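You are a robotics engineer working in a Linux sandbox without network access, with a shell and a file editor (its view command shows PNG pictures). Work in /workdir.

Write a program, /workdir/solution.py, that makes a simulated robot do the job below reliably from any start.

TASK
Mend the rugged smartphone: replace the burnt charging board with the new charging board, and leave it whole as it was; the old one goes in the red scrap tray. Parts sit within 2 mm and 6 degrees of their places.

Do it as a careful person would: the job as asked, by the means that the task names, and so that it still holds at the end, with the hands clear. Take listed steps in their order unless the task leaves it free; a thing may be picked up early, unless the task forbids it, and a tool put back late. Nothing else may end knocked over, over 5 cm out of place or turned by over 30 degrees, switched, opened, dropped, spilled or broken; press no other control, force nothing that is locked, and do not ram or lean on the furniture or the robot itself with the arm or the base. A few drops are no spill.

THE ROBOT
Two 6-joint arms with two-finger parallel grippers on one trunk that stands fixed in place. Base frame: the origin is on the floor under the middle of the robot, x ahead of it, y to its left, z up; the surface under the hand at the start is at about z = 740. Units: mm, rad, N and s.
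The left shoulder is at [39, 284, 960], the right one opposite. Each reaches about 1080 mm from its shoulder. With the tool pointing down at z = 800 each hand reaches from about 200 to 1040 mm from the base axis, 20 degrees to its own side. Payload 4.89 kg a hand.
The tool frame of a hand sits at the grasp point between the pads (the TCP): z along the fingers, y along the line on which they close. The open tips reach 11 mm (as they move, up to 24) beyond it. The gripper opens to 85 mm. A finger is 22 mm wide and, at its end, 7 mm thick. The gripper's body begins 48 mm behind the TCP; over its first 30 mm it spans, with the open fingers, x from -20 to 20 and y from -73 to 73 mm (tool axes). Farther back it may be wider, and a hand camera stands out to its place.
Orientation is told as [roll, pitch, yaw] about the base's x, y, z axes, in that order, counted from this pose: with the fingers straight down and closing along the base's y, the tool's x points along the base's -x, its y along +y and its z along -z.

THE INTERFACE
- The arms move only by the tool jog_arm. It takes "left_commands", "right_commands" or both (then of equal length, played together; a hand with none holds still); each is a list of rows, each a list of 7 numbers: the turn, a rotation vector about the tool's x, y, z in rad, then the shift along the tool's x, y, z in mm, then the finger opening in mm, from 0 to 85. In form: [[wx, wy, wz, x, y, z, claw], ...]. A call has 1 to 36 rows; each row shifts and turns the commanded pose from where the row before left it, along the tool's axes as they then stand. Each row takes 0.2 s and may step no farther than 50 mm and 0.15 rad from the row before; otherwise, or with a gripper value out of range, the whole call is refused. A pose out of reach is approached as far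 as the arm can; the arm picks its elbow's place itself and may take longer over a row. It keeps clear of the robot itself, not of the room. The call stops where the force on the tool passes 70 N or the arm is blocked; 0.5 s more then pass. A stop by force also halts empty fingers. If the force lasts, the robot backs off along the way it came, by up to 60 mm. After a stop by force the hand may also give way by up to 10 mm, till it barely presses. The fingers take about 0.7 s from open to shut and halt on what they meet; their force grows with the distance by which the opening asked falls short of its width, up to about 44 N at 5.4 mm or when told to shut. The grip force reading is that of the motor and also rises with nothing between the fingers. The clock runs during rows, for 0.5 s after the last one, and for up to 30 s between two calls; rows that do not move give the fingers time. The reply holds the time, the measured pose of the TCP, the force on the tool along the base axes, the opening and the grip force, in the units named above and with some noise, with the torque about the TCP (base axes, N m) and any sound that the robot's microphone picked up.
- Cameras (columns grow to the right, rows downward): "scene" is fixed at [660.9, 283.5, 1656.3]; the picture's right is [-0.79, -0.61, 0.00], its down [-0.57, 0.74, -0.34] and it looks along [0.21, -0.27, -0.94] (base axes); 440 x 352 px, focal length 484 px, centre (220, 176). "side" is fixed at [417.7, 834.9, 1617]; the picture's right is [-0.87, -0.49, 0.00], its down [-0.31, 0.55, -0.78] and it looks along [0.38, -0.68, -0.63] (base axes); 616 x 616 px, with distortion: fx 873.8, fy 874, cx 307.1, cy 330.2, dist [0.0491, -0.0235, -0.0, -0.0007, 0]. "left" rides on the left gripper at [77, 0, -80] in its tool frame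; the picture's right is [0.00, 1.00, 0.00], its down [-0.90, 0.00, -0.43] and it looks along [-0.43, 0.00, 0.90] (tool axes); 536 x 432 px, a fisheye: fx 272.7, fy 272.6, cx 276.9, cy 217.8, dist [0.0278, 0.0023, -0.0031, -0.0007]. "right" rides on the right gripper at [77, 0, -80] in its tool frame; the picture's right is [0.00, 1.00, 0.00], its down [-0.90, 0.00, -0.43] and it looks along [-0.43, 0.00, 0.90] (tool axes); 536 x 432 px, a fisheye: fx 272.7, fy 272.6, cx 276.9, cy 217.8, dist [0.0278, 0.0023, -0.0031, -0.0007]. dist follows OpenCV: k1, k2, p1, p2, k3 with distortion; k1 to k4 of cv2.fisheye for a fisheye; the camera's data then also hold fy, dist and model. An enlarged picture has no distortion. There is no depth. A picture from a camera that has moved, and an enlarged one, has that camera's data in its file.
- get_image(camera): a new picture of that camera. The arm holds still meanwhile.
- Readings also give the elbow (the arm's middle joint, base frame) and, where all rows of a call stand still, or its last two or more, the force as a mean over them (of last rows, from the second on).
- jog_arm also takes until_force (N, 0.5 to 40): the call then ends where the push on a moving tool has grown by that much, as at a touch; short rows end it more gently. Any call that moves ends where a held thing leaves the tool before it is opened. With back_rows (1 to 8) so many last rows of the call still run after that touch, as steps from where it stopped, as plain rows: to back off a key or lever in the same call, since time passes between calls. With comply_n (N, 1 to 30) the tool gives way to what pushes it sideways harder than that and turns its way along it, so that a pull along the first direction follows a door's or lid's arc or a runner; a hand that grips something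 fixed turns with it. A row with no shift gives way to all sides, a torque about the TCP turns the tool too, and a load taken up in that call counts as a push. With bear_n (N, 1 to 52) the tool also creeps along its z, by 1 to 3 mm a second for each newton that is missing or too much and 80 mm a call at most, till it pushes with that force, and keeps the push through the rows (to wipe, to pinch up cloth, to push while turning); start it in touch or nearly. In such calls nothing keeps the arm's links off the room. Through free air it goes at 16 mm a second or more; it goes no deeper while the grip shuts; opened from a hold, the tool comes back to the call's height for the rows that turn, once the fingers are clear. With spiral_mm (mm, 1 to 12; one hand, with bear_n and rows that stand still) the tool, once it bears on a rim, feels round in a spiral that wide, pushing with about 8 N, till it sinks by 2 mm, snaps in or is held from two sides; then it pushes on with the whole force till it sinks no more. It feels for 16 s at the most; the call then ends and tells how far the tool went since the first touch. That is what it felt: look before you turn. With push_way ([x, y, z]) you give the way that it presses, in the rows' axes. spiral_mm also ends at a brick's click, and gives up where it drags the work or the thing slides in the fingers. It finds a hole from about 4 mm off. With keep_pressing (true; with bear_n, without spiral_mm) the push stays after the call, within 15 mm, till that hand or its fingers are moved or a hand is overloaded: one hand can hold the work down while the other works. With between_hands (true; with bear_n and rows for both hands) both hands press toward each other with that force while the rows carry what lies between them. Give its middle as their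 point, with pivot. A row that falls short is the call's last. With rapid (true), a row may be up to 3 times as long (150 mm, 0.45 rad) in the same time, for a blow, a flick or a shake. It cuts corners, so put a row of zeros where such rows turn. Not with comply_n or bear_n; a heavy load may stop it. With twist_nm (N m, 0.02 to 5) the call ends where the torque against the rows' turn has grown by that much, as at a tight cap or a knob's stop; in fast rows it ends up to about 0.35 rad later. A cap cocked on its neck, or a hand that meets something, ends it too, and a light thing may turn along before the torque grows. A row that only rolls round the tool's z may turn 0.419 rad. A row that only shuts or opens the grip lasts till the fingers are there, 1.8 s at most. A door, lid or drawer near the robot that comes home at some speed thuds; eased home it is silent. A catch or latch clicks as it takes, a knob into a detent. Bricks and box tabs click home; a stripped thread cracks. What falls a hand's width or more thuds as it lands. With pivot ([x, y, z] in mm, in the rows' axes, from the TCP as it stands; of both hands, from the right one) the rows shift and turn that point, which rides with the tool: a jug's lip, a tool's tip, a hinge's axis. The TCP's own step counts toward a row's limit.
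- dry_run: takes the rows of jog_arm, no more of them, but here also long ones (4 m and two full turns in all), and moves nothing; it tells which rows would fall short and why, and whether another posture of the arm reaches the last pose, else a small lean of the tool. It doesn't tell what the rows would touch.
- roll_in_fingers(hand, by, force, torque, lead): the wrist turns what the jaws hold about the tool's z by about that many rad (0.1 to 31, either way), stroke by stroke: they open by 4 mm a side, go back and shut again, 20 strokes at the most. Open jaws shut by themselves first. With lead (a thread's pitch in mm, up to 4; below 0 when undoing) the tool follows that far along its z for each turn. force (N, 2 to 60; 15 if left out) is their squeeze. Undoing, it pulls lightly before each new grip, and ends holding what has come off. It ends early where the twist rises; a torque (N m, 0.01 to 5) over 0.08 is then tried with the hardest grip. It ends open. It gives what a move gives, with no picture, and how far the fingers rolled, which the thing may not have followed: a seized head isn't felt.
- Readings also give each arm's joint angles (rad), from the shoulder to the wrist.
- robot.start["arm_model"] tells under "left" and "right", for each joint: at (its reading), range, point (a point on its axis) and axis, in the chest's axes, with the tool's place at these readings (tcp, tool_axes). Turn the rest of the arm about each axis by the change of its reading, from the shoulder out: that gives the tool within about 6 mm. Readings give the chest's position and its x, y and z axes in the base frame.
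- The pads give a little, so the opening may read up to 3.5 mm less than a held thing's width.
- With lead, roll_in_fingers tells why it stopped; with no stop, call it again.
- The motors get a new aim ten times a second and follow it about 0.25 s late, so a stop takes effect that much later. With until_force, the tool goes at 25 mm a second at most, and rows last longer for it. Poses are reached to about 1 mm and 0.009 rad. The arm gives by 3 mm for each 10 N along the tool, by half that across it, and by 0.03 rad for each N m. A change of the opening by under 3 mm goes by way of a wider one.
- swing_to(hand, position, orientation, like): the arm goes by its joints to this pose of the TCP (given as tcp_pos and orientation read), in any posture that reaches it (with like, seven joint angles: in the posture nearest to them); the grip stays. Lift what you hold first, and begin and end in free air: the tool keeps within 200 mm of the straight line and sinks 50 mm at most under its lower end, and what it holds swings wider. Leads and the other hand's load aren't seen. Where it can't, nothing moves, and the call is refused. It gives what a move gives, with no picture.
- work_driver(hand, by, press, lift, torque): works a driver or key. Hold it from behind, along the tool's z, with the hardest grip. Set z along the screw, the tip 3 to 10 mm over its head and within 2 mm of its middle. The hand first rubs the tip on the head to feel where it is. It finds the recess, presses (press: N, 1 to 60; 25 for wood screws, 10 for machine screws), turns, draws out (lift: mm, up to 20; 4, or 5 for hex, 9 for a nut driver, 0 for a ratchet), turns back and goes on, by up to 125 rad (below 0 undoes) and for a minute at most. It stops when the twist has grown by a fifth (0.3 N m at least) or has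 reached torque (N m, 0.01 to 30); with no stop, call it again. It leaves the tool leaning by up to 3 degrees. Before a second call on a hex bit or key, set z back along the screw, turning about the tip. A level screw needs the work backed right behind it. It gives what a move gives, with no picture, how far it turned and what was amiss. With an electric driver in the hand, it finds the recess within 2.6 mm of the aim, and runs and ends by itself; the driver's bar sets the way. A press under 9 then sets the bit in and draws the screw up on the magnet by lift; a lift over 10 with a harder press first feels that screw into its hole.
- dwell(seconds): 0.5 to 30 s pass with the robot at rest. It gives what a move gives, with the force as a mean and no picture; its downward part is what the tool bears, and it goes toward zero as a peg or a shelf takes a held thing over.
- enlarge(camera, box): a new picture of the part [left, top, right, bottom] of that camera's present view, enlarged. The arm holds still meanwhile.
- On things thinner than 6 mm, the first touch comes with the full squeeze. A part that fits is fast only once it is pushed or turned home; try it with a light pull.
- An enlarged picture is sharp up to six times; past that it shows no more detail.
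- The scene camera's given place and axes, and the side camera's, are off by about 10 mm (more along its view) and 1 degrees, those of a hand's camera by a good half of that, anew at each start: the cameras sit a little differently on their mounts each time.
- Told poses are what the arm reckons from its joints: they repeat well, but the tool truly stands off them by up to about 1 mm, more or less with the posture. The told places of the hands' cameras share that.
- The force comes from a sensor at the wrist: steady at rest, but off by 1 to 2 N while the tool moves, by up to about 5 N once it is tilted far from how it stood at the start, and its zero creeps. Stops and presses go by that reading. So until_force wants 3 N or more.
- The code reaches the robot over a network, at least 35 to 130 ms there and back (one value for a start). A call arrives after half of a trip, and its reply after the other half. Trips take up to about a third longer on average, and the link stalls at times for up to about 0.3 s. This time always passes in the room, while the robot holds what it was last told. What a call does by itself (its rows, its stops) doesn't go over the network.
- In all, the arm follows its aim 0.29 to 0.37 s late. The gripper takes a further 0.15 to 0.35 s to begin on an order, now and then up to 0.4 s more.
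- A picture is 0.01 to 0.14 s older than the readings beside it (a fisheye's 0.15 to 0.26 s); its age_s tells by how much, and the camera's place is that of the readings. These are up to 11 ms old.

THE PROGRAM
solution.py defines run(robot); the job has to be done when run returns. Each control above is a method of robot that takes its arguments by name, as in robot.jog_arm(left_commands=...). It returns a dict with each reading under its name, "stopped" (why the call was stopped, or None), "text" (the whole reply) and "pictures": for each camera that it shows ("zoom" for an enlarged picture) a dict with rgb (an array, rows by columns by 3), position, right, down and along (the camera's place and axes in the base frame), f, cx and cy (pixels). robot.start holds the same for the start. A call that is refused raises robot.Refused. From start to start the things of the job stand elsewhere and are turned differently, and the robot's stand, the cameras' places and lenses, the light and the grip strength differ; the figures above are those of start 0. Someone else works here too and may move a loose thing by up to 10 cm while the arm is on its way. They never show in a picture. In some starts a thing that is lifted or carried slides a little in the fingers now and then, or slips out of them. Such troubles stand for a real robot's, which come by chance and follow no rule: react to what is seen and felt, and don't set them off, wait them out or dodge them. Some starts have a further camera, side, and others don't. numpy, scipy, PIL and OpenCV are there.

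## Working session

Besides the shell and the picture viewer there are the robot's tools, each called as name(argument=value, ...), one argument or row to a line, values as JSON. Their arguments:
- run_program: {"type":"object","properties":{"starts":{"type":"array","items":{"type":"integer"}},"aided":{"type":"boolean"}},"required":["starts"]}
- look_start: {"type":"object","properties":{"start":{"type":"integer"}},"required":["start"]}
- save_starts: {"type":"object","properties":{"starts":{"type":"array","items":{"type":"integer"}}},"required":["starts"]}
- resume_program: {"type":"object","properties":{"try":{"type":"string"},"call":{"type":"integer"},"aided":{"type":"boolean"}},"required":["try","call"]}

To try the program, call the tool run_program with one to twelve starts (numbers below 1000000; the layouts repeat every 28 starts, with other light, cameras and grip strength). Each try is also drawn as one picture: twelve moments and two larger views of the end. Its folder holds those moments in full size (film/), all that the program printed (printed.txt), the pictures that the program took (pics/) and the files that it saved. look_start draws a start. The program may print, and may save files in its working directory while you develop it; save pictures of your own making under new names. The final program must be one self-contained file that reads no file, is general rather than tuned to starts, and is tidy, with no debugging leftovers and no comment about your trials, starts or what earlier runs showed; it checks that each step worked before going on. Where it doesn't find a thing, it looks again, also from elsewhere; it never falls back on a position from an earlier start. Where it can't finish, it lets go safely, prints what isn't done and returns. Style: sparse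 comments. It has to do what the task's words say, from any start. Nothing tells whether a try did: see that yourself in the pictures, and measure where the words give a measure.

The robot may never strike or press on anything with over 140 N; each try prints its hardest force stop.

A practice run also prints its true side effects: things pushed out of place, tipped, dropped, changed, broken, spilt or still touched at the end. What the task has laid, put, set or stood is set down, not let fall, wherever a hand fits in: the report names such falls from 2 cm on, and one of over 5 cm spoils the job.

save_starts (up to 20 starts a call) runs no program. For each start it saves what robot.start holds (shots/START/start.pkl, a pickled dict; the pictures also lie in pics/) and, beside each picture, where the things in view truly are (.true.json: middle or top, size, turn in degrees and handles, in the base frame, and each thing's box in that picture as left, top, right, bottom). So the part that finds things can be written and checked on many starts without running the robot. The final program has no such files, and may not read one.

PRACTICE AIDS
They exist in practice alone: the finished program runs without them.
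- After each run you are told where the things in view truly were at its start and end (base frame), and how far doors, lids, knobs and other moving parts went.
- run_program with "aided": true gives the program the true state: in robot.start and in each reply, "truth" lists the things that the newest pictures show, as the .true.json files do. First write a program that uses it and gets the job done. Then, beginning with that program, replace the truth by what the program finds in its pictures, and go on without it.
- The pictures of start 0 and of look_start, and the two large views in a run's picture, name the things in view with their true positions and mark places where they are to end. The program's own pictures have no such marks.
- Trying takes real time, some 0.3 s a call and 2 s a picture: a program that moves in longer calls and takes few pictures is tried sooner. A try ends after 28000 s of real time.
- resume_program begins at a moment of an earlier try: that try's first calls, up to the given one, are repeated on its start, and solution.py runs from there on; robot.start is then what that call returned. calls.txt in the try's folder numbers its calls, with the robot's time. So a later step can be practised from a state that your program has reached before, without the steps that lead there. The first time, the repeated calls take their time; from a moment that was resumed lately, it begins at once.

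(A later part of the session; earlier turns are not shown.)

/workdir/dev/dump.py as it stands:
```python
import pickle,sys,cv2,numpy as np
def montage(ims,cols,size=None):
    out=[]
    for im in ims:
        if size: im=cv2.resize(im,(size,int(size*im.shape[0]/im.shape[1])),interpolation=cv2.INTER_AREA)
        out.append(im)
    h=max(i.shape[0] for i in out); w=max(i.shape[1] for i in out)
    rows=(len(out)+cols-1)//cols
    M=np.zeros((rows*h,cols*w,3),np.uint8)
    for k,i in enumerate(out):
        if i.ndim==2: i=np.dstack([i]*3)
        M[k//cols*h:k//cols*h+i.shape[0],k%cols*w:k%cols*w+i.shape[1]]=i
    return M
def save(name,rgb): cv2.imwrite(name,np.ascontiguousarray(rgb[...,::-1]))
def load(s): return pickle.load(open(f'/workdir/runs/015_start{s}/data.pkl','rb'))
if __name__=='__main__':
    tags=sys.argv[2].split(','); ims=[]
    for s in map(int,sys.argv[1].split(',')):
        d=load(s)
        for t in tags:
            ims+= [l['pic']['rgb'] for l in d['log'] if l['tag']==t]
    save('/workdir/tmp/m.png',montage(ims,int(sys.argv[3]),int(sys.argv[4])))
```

```bash
cd /workdir; cat dev/p3.py
```

```text
class Bench:
    """What is known of the things on the bench, and the looking that keeps it true."""

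    def __init__(self, robot):
        self.robot, self.hand = robot, Hand(robot, 'left')
        self.table, self.mount, self.load = 740.0, np.eye(4), np.zeros((0, 3))
        self.lens = View(robot.start['pictures']['left'], self.hand.pose, self.hand.opening, self.mount)
        self.phone, self.guards = make_phone(), [make_guard(k) for k in range(4)]
        self.cover = Thing('back cover', [solid(green, 136, 61.9, 8.5, 2.2, 2.7), solid(against(green), 16, 16, 3, 2.4, None, 41, 12)],
                           [Box(136, 62, 0, 3), Box(70, 36, 3, 10)], 1, 0.6, [usual(-11, 4, 0, 36)])
        self.cable = Thing('link cable', [solid(orange, 73.7, 9.8, 0.5, 1.1, 1.5), solid(pale, 24, 9.8, 1, 3.8)],
                           [Box(74, 10, 0, 1.5), Box(24, 10, 0, 4)], 2, 0.6, [usual(-11, 0.2, 0, 10)], latches=True)
        self.speaker = Thing('loudspeaker', [solid(dark, 12, 26, 1.4, 0.3, 4.9), solid(light, 7.2, 15.2, 2.3, 5.2)],
                             [Box(12, 26, 0, 5)], 2, 0.6, [usual(-0.3, 1, 0, 26)], latches=True)
        self.burnt = make_board('burnt charging board', [solid(dark, 21.9, 25.9, 1.2, 0.4, 3.2),
                                                         solid(green, 4.5, 4.5, 2.25, 3.4, None, -0.4, -9.55),
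                                                         solid(green, 4.2, 4.2, 2.1, 3.4, None, 6.6, 9.55)])
        self.board = make_board('new charging board', [solid(blue, 21.9, 25.9, 1.2, 0.4, 3.2),
                                                       solid(against(blue), 4.4, 9, 0.4, 4, None, 7.5, -5)])
        self.block = Thing('pin block', [solid(pale, 30, 150, 4, 10)] + [solid(dark, 6, 6, 3, 10, None, 0, y) for y in HOLES],
                           [Box(30, 150, 0, 10)], 2, 0.55, loose=True)
        self.rest = Thing('cover rest', [solid(against(mat), 100, 130, 3, 0, 3)],
                          [Box(100, 130, 0, 3), Box(6, 126, 3, 11, -28), Box(6, 126, 3, 11, 28)], 2, 0.4, loose=True)
        self.tray = Thing('scrap tray', [solid(red, 100, 75, 10, 22, 24.5)],
                          [Box(100, 75, 0, 4), *(Box(100, 6, 4, 25, 0, y) for y in (-34.5, 34.5)),
                           *(Box(6, 75, 4, 25, x) for x in (-47, 47))], 2, 0.4, loose=True)
        self.stand = Thing('spares rest', [], [Box(24, 50, 0, 3), Box(5.5, 46, 3, 11, -6.5), Box(5.5, 46, 3, 11, 6.5)])
        self.ground = Thing('mat', [], [Box(1, 1, -1, 0)])
        self.things = [self.phone, *self.guards, self.cover, self.cable, self.speaker, self.burnt, self.board,
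                       self.block, self.rest, self.tray, self.stand]

    def others(self, thing=None):
        return [t for t in self.things if t is not thing and t.pose is not None]

    def relief(self, without, margin):
        """A function that tells the height of what lies under points, with all outlines widened by the margin."""
        corner, shapes = np.array([350, -500]), []
        for thing in self.others(without):
            for b in thing.boxes:
                points = apply(thing.pose, grid(b._replace(length=max(b.length + 2 * margin, 0.1), width=max(b.width + 2 * margin, 0.1)), 999))
                shapes.append((points[:, 2].max(), cv2.convexHull(np.int32((points[:, 1::-1] - corner[::-1]) * 32))))
        height = np.full((1700, 2400), self.table, np.float32)
        for top, outline in sorted(shapes, key=lambda shape: shape[0]):
            cv2.fillConvexPoly(height, outline, float(max(top, self.table)), shift=4)

        def under(points):
            index = np.clip(((points[..., :2] - corner) * 2 + 0.5).astype(int), 0, np.array(height.shape) - 1)
            return height[index[..., 0], index[..., 1]]
        return under

    def travel(self, goal, stay_up=False, **options):
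        """Up, across at a height that clears everything, and down."""
        hand = self.hand
        a, b = hand.aim.copy(), goal.copy()
        swing = turn(z=(heading(b) - heading(a)) / 2)
        middle = swing @ a @ turn(*spin(inv(swing @ a) @ inv(swing) @ b) / 2)
        points = np.vstack([gripper(np.array([15.0]))[0], self.load])
        tops = [apply(t.pose, t.points)[:, 2].max() for t in self.others()]
        z = max(tops + [self.table + 32]) + 7 - min((points @ T[2, :3]).min() for T in (a, middle, b))
        a[2, 3], b[2, 3] = max(a[2, 3], z), max(b[2, 3], z)
        middle[:3, 3] = (a[:3, 3] + b[:3, 3]) / 2
        path = [a, a, middle, b] + ([] if stay_up or b[2, 3] == goal[2, 3] else [b, goal])
        hand.move(*path, step=45 if hand.holds is None else 20, **options)
        if apart(hand.pose, path[-1]) > 6:
            raise Upset

    def go_see(self, T, claw=85):
        """To this pose, or as near to it as the arm reaches, and long enough at rest for a picture."""
        T = T.copy()
        while not self.hand.reaches(T):
            T[:2, 3] += 0.004 * (self.hand.base[:2] - T[:2, 3])
        self.travel(T, True, claw=claw if self.hand.holds is None else None, rest=3)

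    def above(self, point, height, yaw=0.0, x=0.0, y=0.0):
        self.go_see(shift(*point[:2], self.table + height) @ turn(z=yaw) @ shift(x, y) @ DOWN)

    def picture(self, point=None, size=None):
        """The whole view, or an enlarged one of a field of this size around the point."""
        hand, lens = self.hand, self.lens
        if point is None:
            return View(self.robot.get_image(camera='left')['pictures']['left'], hand.pose, hand.opening, self.mount)
        lens.pose = hand.pose @ self.mount @ inv(lens.tool) @ lens.told
        frame = np.array(lens.rgb.shape[1::-1])
        half = np.clip(lens.f[0] * math.atan(size / 2 / norm(point - lens.pose[:3, 3])), 20, frame.min() / 2)
        centre = np.clip(lens.project(point), half, frame - half)
        reply = self.robot.enlarge(camera='left', box=[int(v) for v in (*(centre - half), *(centre + half))])
        return View(reply['pictures']['zoom'], hand.pose, hand.opening, self.mount)

    def portrait(self, thing, pose, margin=35):
        return self.picture(apply(pose, thing.model[-1].points.mean(0) * [0, 0, 1]), 2 * thing.radius + margin)

    def find_phone(self):
        """Finds the phone by its guards, and from them how the hand camera truly sits."""
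        phone = self.phone
        for station in ((720, 60), (760, -150), (760, 260), (600, 60)):
            self.above(station, 290)
            for pose, worth in search(phone.model, [self.picture()], (760, station[1]), (300, 330), [self.table], math.pi, 2):
                if worth > 0.6 and self.gauge(phone.twin(pose, np.eye(4))):
                    return
        raise Stuck('the phone was not found')

    def gauge(self, pose):
        phone, hand, views, apparent = self.phone, self.hand, [], []
        for yaw, x, y in ((1.57, 0, 0), (0, -10, 55), (0, -10, -55), (-1.57, 0, 0)):
            self.above(pose[:3, 3], 110, yaw, x, y)
            views.append(self.picture(apply(pose, np.array([0, 0, 36])), 175))
            for seen, _ in search(phone.model, views[-1:], pose[:2, 3], 35, self.table + np.array([-10, 0, 10]), math.pi, 1):
                apparent.append(fit(phone.model, views[-1:], phone.twin(seen, pose), (5, 5, 10, 0.02, 0.02, 0.05), 6).pose)
        if len(apparent) < len(views):
            return False
        _, pose, error = calibrate(views, phone.model, apparent, pose)
        if error > 1.5:
            return False
        hump = shift(z=39 + tip(0)) @ shift(*pose[:3, 3]) @ DOWN
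        self.travel(shift(z=25) @ hump, claw=0, rest=2)
        if not (hand.feel(hump[2, 3]) or hand.feel(hump[2, 3] - 8) or hand.feel(hump[2, 3] - 16)):
            return False
        error = hand.pose[2, 3] - hump[2, 3]
        hand.rise(20)
        self.table += error
        self.mount, pose, _ = calibrate(views, phone.model, [pose] * len(views), shift(z=error) @ pose)
        lids = [fit(self.cover.model, views, pose @ T @ shift(z=29), (1, 1, 1, 0, 0, 0.01), 2).score for T in phone.twins]
        phone.pose, self.ground.pose = pose @ phone.twins[np.argmax(lids)], shift(z=self.table)
        seats = [(*post, 32) for post in POSTS] + [(0, 0, 29), (-7, -5, 25), (-53.8, 0, 24), (-49.45, 0, 20)]
        for part, seat in zip([*self.guards, self.cover, self.cable, self.speaker, self.burnt], seats):
            part.pose = phone.pose @ shift(*seat)
        return True

    def survey(self):
        middle, views = self.phone.pose[:3, 3] - [40, 0, 0], []
        for y in (-110, 110):
            self.above(middle, 260, 0, -20, y)
            views.append(self.picture())
        for thing, z in ((self.block, 0), (self.tray, 0), (self.rest, 0), (self.board, 11)):
            poses = search(thing.model, views, middle, (260, 380), [self.table + z], 2 * math.pi / len(thing.twins), 3)
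            if not any(self.examine(thing, thing.twin(pose, np.eye(4))) for pose, _ in poses):
                self.find(thing, middle)

    def glance(self, thing):
        """Whether one picture shows the thing level and about where it is thought to be."""
        freedom, reach = ((4, 4, 0.3, 0, 0, 0.04), 8) if thing.loose else ((1.5, 1.5, 0.15, 0.003, 0.003, 0.05), 4)
        found = fit(thing.model, [self.portrait(thing, thing.pose)], thing.pose, freedom, reach)
        if found.share < thing.need + 0.1 * (not thing.loose) or apart(found.pose, thing.pose) > 0.6 * reach:
            return False
        thing.pose = found.pose
        return True

    def identify(self, thing, views, poses):
        """The best fit, in any attitude, near these level poses."""
        if thing.loose:
            return max((fit(thing.model, views, pose, (6, 6, 0.3, 0, 0, 0.08), 10) for pose in poses), key=lambda f: f.score)
        low, high = self.relief(thing, -1), self.relief(thing, 1.5)
        sockets = [self.phone.pose @ shift(*post, 32) for post in POSTS]
        sockets += [self.block.pose @ shift(0, y, 10) for y in HOLES if self.block.pose is not None]

        def rated(found):
            points = apply(found.pose, thing.points)
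            amiss = max((low(points) - points[:, 2]).max(), (points[:, 2] - high(points)).min())
            if thing in self.guards and tilt(found.pose) < 0.5 and min(apart(found.pose, T) for T in sockets) < 5:
                amiss = 0
            return found._replace(score=found.score - 5 * np.clip(amiss - 1.5, 0, 4) - 2 * tilt(found.pose))

        if thing in self.guards:
            attitudes = [turn(z=rad(yaw)) @ turn(y=rad(lean)) for lean in (0, 25, 51, 90, 135, 180)
                         for yaw in range(0, 360 if lean % 180 else 90, 30)]
        else:
            leans = [(0, 0), (180, 0)] + [v for a in (-22, 22, -50, 50, -90, 90) for v in ((a, 0), (0, a))
                                          if abs(a) < 25 or thing.radius < 25 or (v[0] and thing is self.cable)]
            attitudes = [turn(z=yaw) @ turn(*np.radians(lean)) for lean in leans for yaw in np.arange(0, 2 * math.pi / len(thing.twins), math.pi / 2)]
        centre = shift(z=thing.model[-1].points[:, 2].mean())
        starts = [pose @ centre @ R @ inv(centre) for pose in poses for R in attitudes]
        fits = sorted((rated(fit(thing.model, views, T, (3, 3, 4, 0.2, 0.2, 0.2), 5)) for T in starts), key=lambda f: -f.score)
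        return max((rated(fit(thing.model, views, f.pose, (2, 2, 2, 0.15, 0.15, 0.15), 3)) for f in fits[:5]), key=lambda f: f.score)

    def rival(self, thing, pose):
        """Whether another thing of the same look is known to be there."""
        alike = self.guards if thing in self.guards else [self.burnt, self.board] if thing is self.burnt else []
        return any(t is not thing and t.pose is not None and apart(t.pose, pose) < 9 for t in alike)

    def examine(self, thing, pose):
        """Looks at a place from several sides; whether the thing is there, in any attitude."""
        views = []
        for yaw in (0,) if thing.loose else sorted((-1.5, 0, 1.5), key=lambda a: -a * heading(self.hand.pose)):
            self.above(pose[:3, 3], pose[2, 3] - self.table + 65 + 0.7 * thing.radius, yaw, 20)
            views.append(self.portrait(thing, pose, 55))
        heights = [self.table] if thing.loose else np.arange(max(self.table, pose[2, 3] - 15), pose[2, 3] + 16, 3)
        poses = [p for p, _ in search(thing.model, views, pose[:2, 3], 18, heights, 2 * math.pi / len(thing.twins), 3) if not self.rival(thing, p)]
        found = self.identify(thing, views, poses[:1] or [pose])
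        if found.share < thing.need or self.rival(thing, found.pose):
            return False
        thing.pose = thing.twin(found.pose, np.eye(4) if thing.pose is None else thing.pose)
        return True

    def find(self, thing, near):
        """Searches the bench field by field, from this place outward."""
        span, middle, tried = 90 + 0.6 * thing.radius * thing.loose, self.phone.pose[:2, 3], []
        fields = [near[:2] + 1.6 * span * np.array(k) for k in itertools.product(range(-3, 4), range(-5, 6))]
        fields = [f for f in fields if np.all(np.abs(f - middle + [40, 0]) < [270, 400])]
        heights = self.table + np.arange(0, 1 if thing.loose else 40, 6)
        for field, yaw in [(near[:2], 0), (near[:2], -1.5)] + [(f, 0) for f in sorted(fields, key=lambda f: norm(f - near[:2]))[1:]]:
            views = []
            for y in (-45, 45):
                self.above(field, 170, yaw, 25, y)
                views.append(self.picture(np.r_[field, self.table + 15], 2 * (span + thing.radius)))
            poses = search(thing.model, views, field, span, heights, 2 * math.pi / len(thing.twins), 8)
            poses = [p for p, _ in poses if not self.rival(thing, p) and all(apart(p, q) > 10 for q in tried)]
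            for found in sorted((self.identify(thing, views, [p]) for p in poses[:4]), key=lambda f: -f.score)[:2]:
                if found.share > 0.75 * thing.need and not self.rival(thing, found.pose):
                    tried.append(found.pose)
                    if self.examine(thing, found.pose):
                        return
        raise Stuck(f'the {thing.name} was not found')

    def free_spots(self, part, near):
        """Places on the bare mat with room for the part and the fingers, the nearest first."""
        if self.hand.holds is None:
            self.above(near, 190, 0, -10)
        else:
            self.hand.rise(0, rest=3)
        corner, pitch = np.array(near[:2]) - 260, 3
        bare = np.nan_to_num(plan_view([self.picture()], mat, corner, (174, 174), pitch, self.table)) > 0.5
        bare = cv2.morphologyEx(np.uint8(bare), cv2.MORPH_CLOSE, np.ones((2, 2), np.uint8))
        points = np.dstack([*np.meshgrid(*(c + pitch * np.arange(174) for c in corner), indexing='ij'), np.full(bare.shape, self.table)])
        bare[self.relief(part, 2)(points) > self.table + 1] = 0
        room = pitch * cv2.distanceTransform(np.pad(bare, 1), cv2.DIST_L2, 5)[1:-1, 1:-1]
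        cost = norm(points[..., :2] - near[:2], axis=-1) + 6 * np.maximum(part.radius + 28 - room, 0)
        spots = []
        for k in np.argsort(cost, axis=None):
            T = shift(*points.reshape(-1, 3)[k])
            if room.flat[k] > max(part.radius + 6, 24) and all(apart(T, S) > 50 for S in spots) and self.hand.reaches(T @ shift(25, 0, 60) @ DOWN):
                spots.append(T)
                if len(spots) == 3:
                    break
        return [shift(*T[:2, 3]) for T in spots]


class Repair(Bench):
    def mat_place(self, part, near, leans=(0,)):
        ways = []
        for k, spot in enumerate(self.free_spots(part, near)):
            for lean, side, yaw in itertools.product(leans, range(4), np.radians(np.arange(-135, 181, 45))):
                R = turn(z=yaw) @ turn(*rad(lean) * np.array([math.cos(side * math.pi / 2), math.sin(side * math.pi / 2)]))
                if lean or not side:
                    cost = 0.15 * k + (lean / 60 if lean else 0.2 * abs(heading(part.twin(R, np.eye(4)) if part in self.guards else R)))
                    ways.append((cost, spot @ shift(z=-apply(R, part.points)[:, 2].min()) @ R))
        return Place(self.ground, np.eye(4), (math.inf, math.inf, 2, 0.1, math.inf), ways)

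    def choose(self, part, grasps, places, picking=True, leeway=0.0):
        """The best grasp with a way to set the part down, such that the gripper has room at both ends."""
        if not grasps:
            return None
        tight, wide = self.relief(part, 0.5), self.relief(part, 2)
        G, widths, worth = (np.array(column) for column in zip(*grasps))

        def rating(pose, k):
            T = pose @ G[k]
            lean, yaw, value = tilt(T @ DOWN), np.abs(heading(T)), np.full(len(k), -np.inf)
            i = np.flatnonzero((lean < rad(50)) & (yaw < 2.1) & (np.abs(T[:, 2, 1]) < 0.6))
            i = i[self.hand.reaches(T[i]) & self.hand.reaches(shift(z=45) @ T[i])]
            for j in np.array_split(i, len(i) // 4000 + 1):
                points = gripper(widths[k[j]]) @ T[j, :3, :3].transpose(0, 2, 1) + T[j, None, :3, 3]
                room = [(points[..., 2] - under(points)).min(1) for under in (tight, wide)]
                value[j] = np.where(room[0] > -leeway, 0.15 * np.clip(room[0], 0, 1) + 0.2 * (room[1] > 0), -np.inf)
            return (value if not leeway else np.minimum(value, 0)) - 0.15 * yaw - 0.5 * lean ** 2 - 0.6 * np.maximum(-T[:, 0, 2], 0) ** 2

        k = np.arange(len(G))
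        worth = worth + (rating(part.pose, k) if picking else 0)
        k, best = k[worth > -np.inf], (-np.inf, None)
        ways = [(cost, place, way) for extra, place in places for cost, way in ((c + extra, w) for c, w in place.ways)]
        for cost, place, way in sorted(ways, key=lambda w: w[0]):
            k = k[worth[k] + 0.35 - cost > best[0]]
            if len(k):
                value = worth[k] + rating(place.base.pose @ place.pose @ way, k) - cost
                if value.max() > best[0]:
                    best = value.max(), (grasps[k[value.argmax()]], place, way)
        return best[1]

    def plan(self, part, place, failed):
        """The usual grasp if that will do; else any grasp that brings the part to a better place or attitude."""
        def untried(grasps):
            return [g._replace(worth=g.worth - 0.4 * sum(np.trace(g.pose[:3, :3].T @ f[:3, :3]) > 2.8 for f in failed)) for g in grasps]

        if tilt(part.pose) < 0.15 and len(failed) < 2:
            plan = self.choose(part, part.grasps, [(0, place)], leeway=1.5)
            if plan:
                return plan
        grasps = untried([g for g in part.any_grasps() if (part.pose[2] @ g.pose[:, 2]) < -0.64])
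        places = [(0.4, self.mat_place(part, part.pose[:3, 3], (0, 51, 90, 110)))] + [(0, part.spare)] * bool(part.spare)
        return self.choose(part, grasps, places) or self.choose(part, grasps, places, leeway=3)

    def hover(self, part, T, width, up=np.array([0, 0, 1.0])):
        """The lowest pose over T from which the gripper can step aside without touching."""
        under, points = self.relief(part, 3), apply(T, gripper(np.array([width]))[0])
        height = next((h for h in range(12, 60, 3) if np.all((points + h * up)[:, 2] > under(points + h * up) - 0.5)), 60)
        return shift(*height * up) @ T

    def pick(self, part, grasp):
        """Returns the grasp as it came to be, or None."""
        hand, T = self.hand, part.pose @ grasp.pose
        up = np.array([0, 0, 1]) - T[:3, 1] * T[2, 1]
        over = self.hover(part, T, grasp.width, up / norm(up))
        self.travel(over, claw=grasp.width + PLAY)
        hand.centre(over)
        hand.move(shift(*up / up[2] * (T[2, 3] - hand.pose[2, 3])) @ hand.aim, step=2, until_force=3)
        if hand.pose[2, 3] - T[2, 3] < 3:
            hand.grip(0)
            if abs(hand.opening - grasp.width) < 2:
                # The fingers centre and square the part; only what is off in their plane remains.
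                off = inv(grasp.pose) @ inv(part.pose) @ hand.pose
                grasp = grasp._replace(pose=grasp.pose @ shift(off[0, 3], 0, off[2, 3]) @ turn(y=spin(off)[1]))
                hand.holds, self.load = hand.opening, apply(inv(grasp.pose), part.points)
                part.latched = False
                hand.move(shift(*6 * up) @ hand.aim, step=1.5)
                return grasp
            hand.grip(max(hand.opening, grasp.width) + PLAY)
        hand.move(over, step=5)
        return None

    def in_hand(self, part, grasp):
        """The grasp as the camera shows it, for the part may have slid."""
        pose = self.hand.pose @ inv(grasp.pose)
        view, level = self.portrait(part, pose), turn(z=heading(self.hand.pose))
        narrow = fit(part.model, [view], pose, (0.4, 0.4, 2, 0.005, 0.04, 0.01), 5, level)
        wide = fit(part.model, [view], pose, (2, 0.5, 4, 0.005, 0.2, 0.01), 8, level)
        found = wide if wide.score > narrow.score + 5 else narrow
        return grasp._replace(pose=inv(found.pose) @ self.hand.pose) if found.share > 0.4 else grasp

    def deliver(self, part, grasp, place, way):
        hand, base = self.hand, place.base
        for _ in range(3):
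            self.travel(base.pose @ place.pose @ way @ grasp.pose, True, rest=3)
            if not base.loose or self.glance(base):
                break
            self.find(base, base.pose[:3, 3])
            plan = self.choose(part, [grasp], [(0, place)], False, 1.5)
            if plan is None:
                raise Upset
            way = plan[2]
        goal = base.pose @ place.pose @ way
        for dx, dy in ((0, 0), (0, 0), (0.6, 0), (-0.6, 0), (0, 0))[:5 if place.slack[0] < 3 else 1]:
            grasp = self.in_hand(part, grasp)
            T = shift(dx, dy) @ goal @ grasp.pose
            over = self.hover(part, T, grasp.width)
            hand.move(over, step=10)
            hand.centre(over)
            hand.sound = ''
            touched = hand.feel(T[2, 3]) or hand.feel(T[2, 3] - 7)
            part.latched = hand.sound == 'snap'
            if part.latched or (touched and hand.pose[2, 3] < T[2, 3] + 1.1) or place.slack[0] > 3:
                break
            hand.move(over, step=4, rest=3)
        else:
            hand.feel(T[2, 3])
        self.let_go(grasp.width)
        part.pose, part.latched = goal, hand.sound == 'snap'

    def let_go(self, width):
        self.hand.grip(min(85, width + PLAY))
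        self.load = np.zeros((0, 3))
        self.hand.rise(14, step=5)

    def set_aside(self, part):
        """Puts down whatever is left in the fingers, on the bare mat if it can."""
        hand = self.hand
        hand.holds = None
        if hand.claw == 0 and hand.opening > 2:
            hand.holds = hand.opening
            try:
                hand.rise(max(0, self.table + 75 - hand.pose[2, 3]), step=10)
                for spot in self.free_spots(part, hand.pose[:3, 3])[:1]:
                    self.travel(shift(*(spot[:2, 3] - hand.pose[:2, 3])) @ hand.aim, True)
                hand.feel(self.table + 20)
            except Upset:
                pass
            self.let_go(hand.opening)
        self.load = np.zeros((0, 3))

    def press(self, part):
        T = part.pose @ self.choose(part, part.grasps, [(0, part.seat)], leeway=9)[0].pose
        T[2, 3] += max(box.top for box in part.boxes) - 1
        self.travel(shift(z=12) @ T, claw=0, rest=2)
        self.hand.sound = ''
        self.hand.feel(T[2, 3], 5)
        self.hand.rise(12, step=4)
        part.latched = self.hand.sound == 'snap'

    def lies(self, part, place, ease=1.0):
        goal = place.base.pose @ place.pose
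        off = inv(goal) @ part.twin(part.pose, goal)
        return np.all(np.abs([*off[:3, 3], tilt(off), heading(off)]) < ease * np.array(place.slack))

    def locate(self, part, T):
        """Looks for the part from over the tool pose T, then from all sides, then elsewhere."""
        if T is not None and tilt(part.pose) < 0.15:
            self.go_see(shift(z=48) @ T, self.hand.claw if self.hand.claw > 10 else 40)
            if self.glance(part):
                return False
        if not self.examine(part, part.pose):
            self.find(part, part.pose[:3, 3])
        return True

    def bring(self, part, place):
        """Takes the part to the place, as often as it takes until the pictures show it there."""
        hand, failed, presses = self.hand, [], 0
        plan = self.choose(part, part.grasps, [(0, place)], leeway=1.5)
        sure = self.locate(part, plan and part.pose @ plan[0].pose)
        if part.seat is None:
            part.seat = Place(self.phone, inv(self.phone.pose) @ part.pose, (1, 1, 0.9, 0.05, 0.06), [(0, T) for T in part.twins[:4 if part in self.guards else 1]])
        for _ in range(12):
            if place is part.seat and self.lies(part, place, 3) and not (part.latched and self.lies(part, place, 1.3)):
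                sure = sure or self.locate(part, None)
                if presses < 2 and self.lies(part, place, 3) and ((part.latches and not presses) or not self.lies(part, place)):
                    presses += 1
                    self.press(part)
                    sure = self.locate(part, None)
            if self.lies(part, place, 1.3 if part.latched else 1):
                return
            plan = self.plan(part, place, failed)
            if plan is None:
                raise Stuck(f'the fingers cannot get at the {part.name}')
            source = part.pose[:3, 3]
            try:
                grasp = self.pick(part, plan[0])
                if grasp:
                    failed, presses = [], 0
                    self.deliver(part, grasp, *plan[1:])
                else:
                    failed.append(plan[0].pose)
                sure = self.locate(part, shift(z=-14) @ hand.pose if grasp else None)
            except Upset:
                self.set_aside(part)
                back = source - hand.pose[:3, 3]
                self.find(part, hand.pose[:3, 3] + back * min(1, 50 / (norm(back) + 1)))
                sure = True
        raise Stuck(f'the {part.name} would not stay in its place')

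    def steps(self):
        yield 'find the phone and the other things'
        Hand(self.robot, 'right').move(shift(450, -450, 1100) @ DOWN)
        self.find_phone()
        self.survey()
        self.stand.pose = self.board.pose @ shift(z=-11)
        yaws = [(0, turn(z=rad(a))) for a in range(0, 360, 10)]
        for guard, y in zip(self.guards, HOLES):
            guard.spare = Place(self.block, shift(0, y, 10), (1.6, 1.6, 2, 0.15, math.inf), yaws)
        self.cover.spare = Place(self.rest, shift(z=11), (20, 25, 2, 0.1, math.inf), [(0, T) for T in self.rest.twins])
        self.burnt.spare = Place(self.tray, shift(z=4), (46, 34, 14, math.inf, math.inf),
                                 [(0.6 * a + 0.01 * abs(x), shift(x, 0, 11 * math.sin(a) + 3.5 * bool(flip)) @ T @ turn(y=-a) @ turn(x=flip))
                                  for a in (0, 0.1, 0.2, 0.3, 0.4) for x in (0, -15, 15) for _, T in yaws for flip in (0, math.pi)])
        for part in (*self.guards, self.cover, self.cable, self.speaker, self.burnt):
            yield f'take out the {part.name}'
            self.bring(part, part.spare or self.mat_place(part, self.phone.pose[:3, 3]))
        self.board.seat = self.burnt.seat
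        for part in (self.board, self.speaker, self.cable, self.cover, *self.guards[::-1]):
            yield f'put in the {part.name}'
            self.bring(part, part.seat)


def run(robot):
    job, step = Repair(robot), None
    try:
        for step in job.steps():
            pass
        print('Done: the new charging board is in, the phone is closed and the burnt board is in the scrap tray.')
    except (Stuck, Upset, robot.Refused) as trouble:
        job.set_aside(job.cable)
        print(f'Not done: {step}, and all that follows ({trouble or "the arm did not get there"}).')
    job.hand.rise(max(0, job.table + 180 - job.hand.pose[2, 3]), claw=85)
```

```bash
cd /workdir; cat dev/a1.py | head -150; cat dev/m.py | head -150
```

```text
CAM = np.array([77, 0, -80.0]); AX = np.array([[0, 1, 0], [-0.903, 0, -0.43], [-0.43, 0, 0.903]])


def run(robot):
    import pickle
    H = Hand(robot, 'left')
    log = []
    state = dict(truth=robot.start['truth'])

    notes = open('notes.txt', 'w')
    def say(tag, *a):
        print(tag, H.reply['time_s'], H.pose[:3, 3].round(1).tolist(), H.force.tolist(), H.opening, H.stopped.split(': ')[-1][:28], [h[7:] for h in H.heard] or '', *a, file=notes, flush=True)
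        H.heard.clear()

    def shot(tag, point=None, size=60):
        if point is None:
            r = robot.get_image(camera='left'); pic = r['pictures']['left']
        else:
            v = AX @ (apply(inv(H.pose), np.array(point, float)) - CAM)
            th = math.atan2(math.hypot(v[0], v[1]), v[2]); k = 272.7 * th * (1 + 0.0278 * th * th) / math.hypot(v[0], v[1])
            u, w, h = 276.9 + k * v[0], 217.8 + k * v[1], 272.7 * size / norm(v) / 2
            r = robot.enlarge(camera='left', box=[int(max(0, u - h)), int(max(0, w - h)), int(min(536, u + h)), int(min(432, w + h))]); pic = r['pictures']['zoom']
        state['truth'] = r['truth']
        pic = dict(pic); pic['rgb'] = cv2.imencode('.png', pic['rgb'])[1]
        log.append(dict(tag=tag, pic=pic, T=H.pose.copy(), opening=H.opening, truth=r['truth']))

    def true(name, near=None, truth=None):
        c = [t for t in truth or state['truth'] if t['name'] == name]
        if not c: return None
        return min(c, key=lambda t: norm(np.subtract(t.get('centre', t.get('top'))[:2], near[:2]))) if near is not None else c[0]

    def tpose(t, dz=0):
        return shift(*t['centre'][:2], t['foot_top_z'][0] + dz) @ turn(z=math.radians(t['yaw'] + 90))

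    def grasp(corner, lean, width):
        return shift(corner[0], 0, corner[1]) @ turn(y=-lean) @ DOWN @ shift(-11, 0, -tip(width))

    def travel(T, z=822, **kw):
        a, b = H.aim.copy(), T.copy()
        a[2, 3] = max(a[2, 3], min(z, 822)); b[2, 3] = max(z, T[2, 3])
        return H.move(a, b, T, **kw)

    def held(tag, name, G):
        P = H.pose @ inv(G)
        shot(tag + ' ' + name, P[:3, 3] + [0, 0, 3], 170 if 'cover' in name else 100 if 'cable' in name else 60)
        t = true(name, P[:3, 3])
        if t:
            e = np.array([*t['centre'][:2], t['foot_top_z'][0] + (6 if 'guard' in name else 0)]) - P[:3, 3]
            if norm(e) > 1.6 or t['tilt'] > 1: say('!! SLID ' + tag + name, e.round(1), t)

    def pick(name, P, G, width, gap):
        T = P @ G
        V = shift(z=50) @ T
        while H.slack(V) < 0: V = shift(*-H.pose[:2, 3] / 300, 0) @ V
        travel(V, claw=max(gap, 45), rest=3)
        shot('look ' + name, P[:3, 3] + [0, 0, 3], 170 if 'cover' in name else 110 if 'cable' in name else 70)
        t = true(name, P[:3, 3])
        if t and norm(np.subtract(t['centre'][:2], P[:2, 3])) > 2:
            say('!! MOVED ' + name, P[:3, 3], t)
            if t['tilt'] > 5: raise RuntimeError
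            return pick(name, tpose(t, 6 if 'guard' in name else 0), G, width, gap)
        H.move(shift(z=12) @ T, claw=gap)
        k = H.centre(shift(z=12) @ T)
        H.move(shift(z=T[2, 3] - H.pose[2, 3]) @ H.aim, step=2, until_force=3)
        e = H.pose[:3, 3] - T[:3, 3]; st = H.stopped
        H.grip(0)
        say('grip ' + name, k, e.round(1), 'TOUCH' if st else '')
        G = inv(P) @ H.pose
        H.rise(6, step=1.5); H.rise(max(10, 816 - H.pose[2, 3]), rest=3, step=15)
        if abs(H.opening - width) > 1.5: say('!! LOST'); shot('lost'); raise RuntimeError
        held('lifted', name, G)
        return G

    def place(name, P, G, width, gap, snap=False):
        T = P @ G
        travel(shift(z=12) @ T, z=816, rest=3, step=18)
        if abs(H.opening - width) > 1.5 or H.stopped: say('!! LOST'); shot('lost'); raise RuntimeError
        held('over', name, G)
        for n in range(5):
            k = H.centre(shift(z=12) @ T)
            H.move(shift(z=T[2, 3] + 3 - H.pose[2, 3]) @ H.aim, step=2, until_force=3)
            if not H.stopped: H.rise(-7, step=1, until_force=3)
            e = H.pose[:3, 3] - T[:3, 3]
            snapped = any('snap' in h for h in H.heard)
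            say('down ' + name, k, e.round(1))
            if e[2] < 0.9 or snapped or n == 4: break
            H.move(shift(z=12) @ T)
        H.grip(gap); H.rise(14, step=5)
        V = shift(z=45) @ T
        while H.slack(V) < 0: V = shift(*-H.pose[:2, 3] / 300, 0) @ V
        H.move(V, rest=3, claw=max(gap, 45))
        shot('after ' + name, P[:3, 3] + [0, 0, 3], 170 if 'cover' in name else 110 if 'cable' in name else 70)
        t = true(name, P[:3, 3])
        if H.heard or not t or norm(np.subtract(t['centre'][:2], P[:2, 3])) > 1.5 or t['tilt']: say('after', t)

    try:
        T0 = robot.start['truth']
        X, Y = true('rugged phone frame')['centre'][:2]
        phone = shift(X, Y, 740)
        H.move(shift(X - 60, Y - 60, 1000) @ DOWN, rest=3); shot('high')
        T1 = state['truth'] + T0
        for tag, p, yaw in [('y90', [0, 0, 850], 1.57), ('y-90', [0, 0, 850], -1.57), ('l', [-10, 60, 850], 0), ('r', [-10, -50, 850], 0)]:
            H.move(shift(X + p[0], Y + p[1], p[2]) @ turn(z=yaw) @ DOWN, rest=3); shot('cal ' + tag, [X, Y, 775], 150)
        H.move(shift(X, Y, 815) @ DOWN, claw=0, rest=3); H.rise(-20, step=1, until_force=3); say('touch')
        log.append(dict(tag='touch', T=H.pose.copy())); H.rise(15)
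        block = true('pin block', truth=T1)['centre']; rest = true('cover rest', truth=T1)['centre']
        corners = [(60.2, -23.2), (60.2, 23.2), (-60.2, -23.2), (-60.2, 23.2)]
        plans = []
        for (cx, cy), dy in zip(corners, (60, 20, -20, -60)):
            seat = phone @ shift(cx, cy, 32)
            for lean, yaw in [(l, y) for l in np.radians(np.arange(0, 41, 2)) for y in np.radians([0, -15, -30, -40])]:
                G = grasp((-11 + 6 * min(1, lean / 0.4), 1.0 - 0.5 * min(1, lean / 0.4)), lean, 15)
                hole = shift(block[0], block[1] + dy, 750) @ turn(z=yaw)
                if min(H.slack(shift(z=20) @ seat @ G), H.slack(shift(z=40) @ hole @ G)) > 0: break
            say('lean', round(math.degrees(lean)), round(math.degrees(yaw)))
            plans.append((seat, hole, G))
        V = shift(block[0] - 40, block[1] + 20, 850) @ turn(z=-0.3) @ turn(y=-0.3) @ DOWN
        while H.slack(V) < 0: V = shift(-3, 1, 0) @ V
        travel(V, claw=85, rest=3); shot('block', block, 190)
        for seat, hole, G in plans:
            place('corner guard', hole, pick('corner guard', seat, G, 14.8, 26), 14.8, 26)
        others = [true(n, truth=T1) for n in ('charging board', 'scrap tray')]
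        tray = true('red scrap tray', truth=T1)
        jobs = [('back cover', phone @ shift(0, 0, 29), shift(rest[0], rest[1], 751), grasp((-11, 4), 0, 36), 36, 50),
                ('link cable', phone @ shift(-7, -5, 25), phone @ shift(-7, 100, 0.3), grasp((-11, 0.2), 0, 10), 9.9, 20),
                ('loudspeaker', phone @ shift(-53.3, 0, 24), phone @ shift(-20, 145, 0.3), grasp((-0.7, 1), 0, 26), 26, 30)]
        for name, seat, park, G, width, gap in jobs:
            place(name, park, pick(name, seat, G, width, gap), width, gap)
        seat, GB = phone @ shift(-49, 0, 20), grasp((-2, -0.2), 0.3, 26)
        G = pick('burnt charging board', seat, GB, 26, 32)
        for lean, yaw in [(l, y) for l in np.radians(np.arange(0, 25, 2)) for y in np.radians([0, -15, -30, -40])]:
            P = shift(*tray['top']) @ turn(z=yaw) @ shift(-5 * (lean > 0), 0, 11 * math.sin(lean)) @ turn(y=-lean)
            if H.slack(shift(z=40) @ P @ G) > 0: break
        say('tray lean', round(math.degrees(lean)), round(math.degrees(yaw)))
        place('burnt charging board', P, G, 26, 32)
        place('charging board', seat, pick('charging board', tpose(others[0]), GB, 26, 34), 26, 30)
        for name, seat, park, G, width, gap in jobs[::-1]:
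            place(name, seat, pick(name, park, G, width, gap), width, gap)
        for seat, hole, G in plans[::-1]:
            place('corner guard', seat, pick('corner guard', hole, G, 14.8, 26), 14.8, 26)
        H.move(shift(X - 60, Y - 60, 1000) @ DOWN, rest=3); shot('end')
    except RuntimeError:
        H.rise(60, claw=85); H.move(shift(X - 40, Y - 20, 950) @ DOWN, rest=3); shot('fail')
        for t in state['truth']:
            if any(w in t['name'] for w in ('guard', 'charging', 'loud', 'link', 'back')): say('   ', t['name'], t['centre'], t['yaw'], t['tilt'], t['foot_top_z'])
    finally:
        pickle.dump(dict(log=log, truth=T0, X=X, Y=Y), open('data.pkl', 'wb'))
import math

import cv2
import numpy as np
from scipy.ndimage import gaussian_filter1d
from scipy.spatial.transform import Rotation

inv, norm = np.linalg.inv, np.linalg.norm
DOWN = np.diag([-1.0, 1.0, -1.0, 1.0])


def shift(x=0.0, y=0.0, z=0.0):
    T = np.eye(4)
    T[:3, 3] = x, y, z
    return T


def turn(x=0.0, y=0.0, z=0.0):
    T = np.eye(4)
    T[:3, :3] = cv2.Rodrigues(np.array([x, y, z], float))[0]
    return T


def spin(T):
    return Rotation.from_matrix(T[:3, :3]).as_rotvec()


def heading(T):
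    return math.atan2(-T[0, 1], T[1, 1])


def apply(T, points):
    return points @ T[:3, :3].T + T[:3, 3]


def tip(opening):
    return np.interp(opening, [0, 15, 30, 45, 60, 85], [24.2, 24.5, 23.6, 21.9, 19.0, 11.1])


class Hand:
    def __init__(self, robot, side):
        self.robot, self.side = robot, side
        self.heard = []
        self.read(robot.start)
        self.aim, self.claw = self.pose.copy(), min(85.0, self.opening)
        model = robot.start['arm_model'][side]
        points, n, z = np.array(model['point']), np.array(model['axis'][1]), np.array(model['tool_axes'][2])
        wrist = points[6] + z * ((points[5] - points[6]) @ z)
        self.base = points[0] + robot.start['chest position']
        self.span = sum(norm(np.cross(points[b] - points[a], n)) for a, b in ((1, 3), (3, 4)))
        self.length, self.link = norm(model['tcp'] - wrist), norm(wrist - points[5])
        self.offset = (wrist - points[0]) @ n

    def read(self, reply):
        self.reply = reply
        self.pose = np.eye(4)
        self.pose[:3, :3] = Rotation.from_euler('xyz', reply[self.side + '_orientation']).as_matrix() @ DOWN[:3, :3]
        self.pose[:3, 3] = reply[self.side + '_tcp_pos']
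        self.force = np.array(reply[self.side + '_force'])
        self.opening = reply[self.side + '_opening']
        self.stopped = reply.get('stopped') or ''
        self.heard += [line for line in reply.get('text', '').split('\n') if line.startswith('heard')]

    def slack(self, T):
        """How many mm the arm could still stretch at this tool pose."""
        w = T[:3, 3] - self.length * T[:3, 2] - self.base
        a = math.atan2(w[1], w[0]) - math.asin(np.clip(self.offset / math.hypot(w[0], w[1]), -1, 1))
        n = np.array([-math.sin(a), math.cos(a), 0])
        link = np.cross(T[:3, 2], n)
        return self.span - 9 - norm(w - self.offset * n - self.link * link / norm(link))

    def play(self, rows, **options):
        self.read(self.robot.jog_arm(**{self.side + '_commands': rows}, **options))
        self.claw = rows[-1][6]
        for row in rows:
            self.aim = self.aim @ shift(*row[3:6]) @ turn(*row[:3])
        off = inv(self.aim) @ self.pose
        if self.stopped or options or norm(off[:3, 3]) > 2.5 or norm(spin(off)) > 0.02:
            self.aim = self.pose.copy()
        return not self.stopped

    def move(self, *goals, step=45.0, claw=None, rest=0, **options):
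        claw = float(self.claw if claw is None else claw)
        rows, T = [], self.aim
        for goal in goals:
            w, d = spin(inv(T) @ goal), goal[:3, 3] - T[:3, 3]
            n = max(1, math.ceil(norm(d) / step), math.ceil(norm(w) / 0.14))
            for i in range(n):
                rows.append([float(v) for v in (*w / n, *(T @ turn(*w * i / n))[:3, :3].T @ d / n, claw)])
            T = goal
        rows += [[0.0] * 6 + [claw]] * rest
        return all(self.play(rows[i:i + 36], **options) for i in range(0, len(rows), 36))

    def grip(self, claw):
        self.play([[0.0] * 6 + [float(claw)]])

    def rise(self, height, step=45.0, **options):
        return self.move(shift(z=height) @ self.aim, step=step, **options)

    def centre(self, goal, within=0.3):
        """The arm lands up to 1 mm off; it steps aside and comes back until it stands true."""
        for k in range(10):
            miss = goal[:3, 3] - self.pose[:3, 3]
            twist = spin(goal @ inv(self.pose))
            if norm(miss[:2]) < within + 0.03 * k and norm(twist) < 0.007 + 0.001 * k:
                break
            T = turn(*twist * (abs(twist) > 0.0045)) @ self.aim
            T[:3, 3] = self.aim[:3, 3] + 0.7 * miss
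            self.move(shift(2 * math.cos(2.4 * k), 2 * math.sin(2.4 * k), 2) @ T, T)
        return k
```

```bash
cd /workdir; ls runs | tail -20; ls runs/022_start7 | head -30; head -c 3000 runs/022_start7/calls.txt; cat dev/t0.py; cat dev/ds.py
```

```text
015_start24
015_start3
015_start9
016_start15
016_start3
016_start9
017_start0
018_start0
019_start0
019_start3
020_start1
020_start10
020_start2
020_start4
020_start5
020_start6
020_start7
020_start9
021_start4
022_start7
calls.txt
data.pkl
film
film.png
notes.txt
pics
printed.txt
solution.py
1 2.9 s jog_arm
2 3.0 s get_image
3 6.7 s jog_arm
4 6.7 s enlarge
5 12.6 s jog_arm
6 12.7 s enlarge
7 16.4 s jog_arm
8 16.4 s enlarge
9 18.4 s jog_arm
10 18.4 s enlarge
11 20.7 s jog_arm
12 24.4 s jog_arm
13 25.3 s jog_arm
14 27.8 s jog_arm
15 27.8 s enlarge
16 30.9 s jog_arm
17 31.0 s enlarge
18 32.5 s jog_arm
19 33.6 s jog_arm
20 34.7 s jog_arm
21 35.8 s jog_arm
22 37.8 s jog_arm
23 39.0 s jog_arm
24 40.5 s jog_arm
25 42.0 s jog_arm
26 42.1 s enlarge
27 45.4 s jog_arm
28 45.4 s enlarge
29 46.5 s jog_arm
30 47.6 s jog_arm
31 48.7 s jog_arm
32 50.4 s jog_arm
33 52.3 s jog_arm
34 53.6 s jog_arm
35 54.9 s jog_arm
36 56.4 s jog_arm
37 56.4 s enlarge
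38 59.0 s jog_arm
39 59.0 s enlarge
40 60.5 s jog_arm
41 62.4 s jog_arm
42 63.7 s jog_arm
43 65.2 s jog_arm
44 66.7 s jog_arm
45 66.7 s enlarge
46 70.8 s jog_arm
47 70.9 s enlarge
48 72.6 s jog_arm
49 74.5 s jog_arm
50 75.7 s jog_arm
51 77.0 s jog_arm
52 78.5 s jog_arm
53 78.6 s enlarge
54 81.1 s jog_arm
55 81.1 s enlarge
56 82.7 s jog_arm
57 84.0 s jog_arm
58 86.0 s jog_arm
59 87.3 s jog_arm
60 88.8 s jog_arm
61 90.3 s jog_arm
62 90.3 s enlarge
63 94.7 s jog_arm
64 94.8 s enlarge
65 95.9 s jog_arm
66 97.0 s jog_arm
67 98.1 s jog_arm
68 99.8 s jog_arm
69 101.8 s jog_arm
70 103.1 s jog_arm
71 104.4 s jog_arm
72 105.9 s jog_arm
73 105.9 s enlarge
74 108.8 s jog_arm
75 108.9 s enlarge
76 110.5 s jog_arm
77 111.5 s jog_arm
78 112.6 s jog_arm
79 113.7 s jog_arm
80 114.8 s jog_arm
81 115.9 s jog_arm
82 118.0 s jog_arm
83 119.2 s jog_arm
84 120.7 s jog_arm
85 122.2 s jog_arm
86 122.3 s enlarge
87 127.6 s jog_arm
88 127.6 s enlarge
89 128.7 s jog_arm
90 129.8 s jog_arm
91 131.5 s jog_arm
92 133.4 s jog_arm
93 134.7 s jog_arm
94 136.0 s jog_arm
95 137.5 s jog_arm
96 137.5 s enlarge
97 140.8 s jog_arm
98 140.9 s enlarge
99 141.8 s jog_arm
100 142.9 s jog_arm
101 144.0 s jog_arm
102 145.1 s jog_arm
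103 146.2 s jog_arm
104 148.2 s jog_arm
105 150.1 s jog_arm
106 151.6 s jog_arm
107 153.1 s jog_arm
108 153.2 s enlarge
109 157.9 s jog_arm
110 157.9 s enlarge
111 159.1 s jog_arm
112 160.2 s jog_arm
113 161.8 s jog_arm
114 163.1 s jog_arm
115 164.0 s jog_arm
116 165.1 s jog_arm
117 166.1 s jog_arm
118 167.2 s jog_arm
119 168.3 s jog_arm
120 170.0 s jog_arm
121 171.4 s jog_arm
122 172.3 s jog_arm
123 173.3 s jog_arm
124 174.4 s jog_arm
125 176.1 s jog_arm
126 177.4 s jog_arm
127 178.3 s jog_arm
128 179.4 s jog_arm
129 181.1 s jog_arm
130 182.3 s jog_arm
131 183.2 s jog_arm
132 184.2 s jog_arm
133 185.3 s jog_arm
134 186.4 s jog_arm
135 187.5 s jog_arm
136 189.2 s jog_arm
137 190.6 s jog_arm
138 191.9 s jog_arm
139 193.2 s jog_arm
140 194.7 s jog_arm
141 194.7 s enlarge
142 197.8 s jog_arm
143 197.9 s enlarge
144 199.4 s jog_arm
145 201.3 s jog_arm
146 202.8 s jog_arm
147 204.3 s jog_arm
148 205.9 s jog_arm
149 206.0 s enlarge
150 209.3 s jog_arm
151 209.4 s enlarge
152 210.5 s jog_arm
153 211.6 s jog_arm
154 213.3 s jog_arm
155 215.2 s jog_arm
156 216.5 s jog_arm
157 217.8 s jog_arm
158 219.3 s jog_arm
159 219.3 s enlargimport sys; sys.path.insert(0,'/workdir/dev')
from ds import *
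for f in ('p0','p1'): exec(open(f'/workdir/dev/{f}.py').read())
np.set_printoptions(precision=2,suppress=True,linewidth=200)
RUNS=['019_start0','019_start3']+[f'020_start{k}' for k in (1,2,4,5,6,7,9,10)]
POSTS=[(60.2,-23.2),(60.2,23.2),(-60.2,-23.2),(-60.2,23.2)]
def V(l,mount=np.eye(4)): return View(l['pic'],l['T'],l['opening'],mount)
def draw(view,model,pose,k=2,reach=0.8):
    im=cv2.resize(np.clip(view.rgb*1.5,0,255).astype(np.uint8),None,fx=k,fy=k,interpolation=cv2.INTER_CUBIC)
    for b in model:
        uv=view.project(apply(pose,b.points)); h=cv2.convexHull(uv.astype(np.float32))[:,0]
        cv2.polylines(im,[np.round(((h+.5)*k-.5)*16).astype(np.int32)],True,(0,255,255),1,cv2.LINE_AA,4)
    for line in outlines(view,model,pose):
        e=Edge(view,pose,*line,reach); o=e.offsets()
        for q in (e.uv+e.n/(e.n**2).sum(1)[:,None]*o[:,None])[np.isfinite(o)]: cv2.circle(im,tuple(np.round(((q+.5)*k-.5)*16).astype(int)),24,(255,0,255),-1,cv2.LINE_AA,4)
    return im
def dev(A,B):
    D=inv(B)@A; return np.r_[D[:3,3],np.degrees(spin(D))]
import pickle,sys,cv2,numpy as np
sys.path.insert(0,'/workdir/dev')
from dump import montage,save
def load(run):
    d=pickle.load(open(f'/workdir/runs/{run}/data.pkl','rb'))
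    for l in d['log']:
        if 'pic' in l and l['pic']['rgb'].ndim<3: l['pic']['rgb']=cv2.imdecode(l['pic']['rgb'],1)
    return d
def label(im,t):
    im=im.copy(); cv2.putText(im,t,(4,18),0,0.6,(255,255,0),1,cv2.LINE_AA); return im
if __name__=='__main__':
    d=load(sys.argv[1])
    if len(sys.argv)==2: print([(i,l['tag']) for i,l in enumerate(d['log'])])
    else: save('/workdir/tmp/m.png',montage([label(d['log'][i]['pic']['rgb'],f"{i} {d['log'][i]['tag']}") for i in map(int,sys.argv[2].split(','))],int(sys.argv[3]),int(sys.argv[4])))
```

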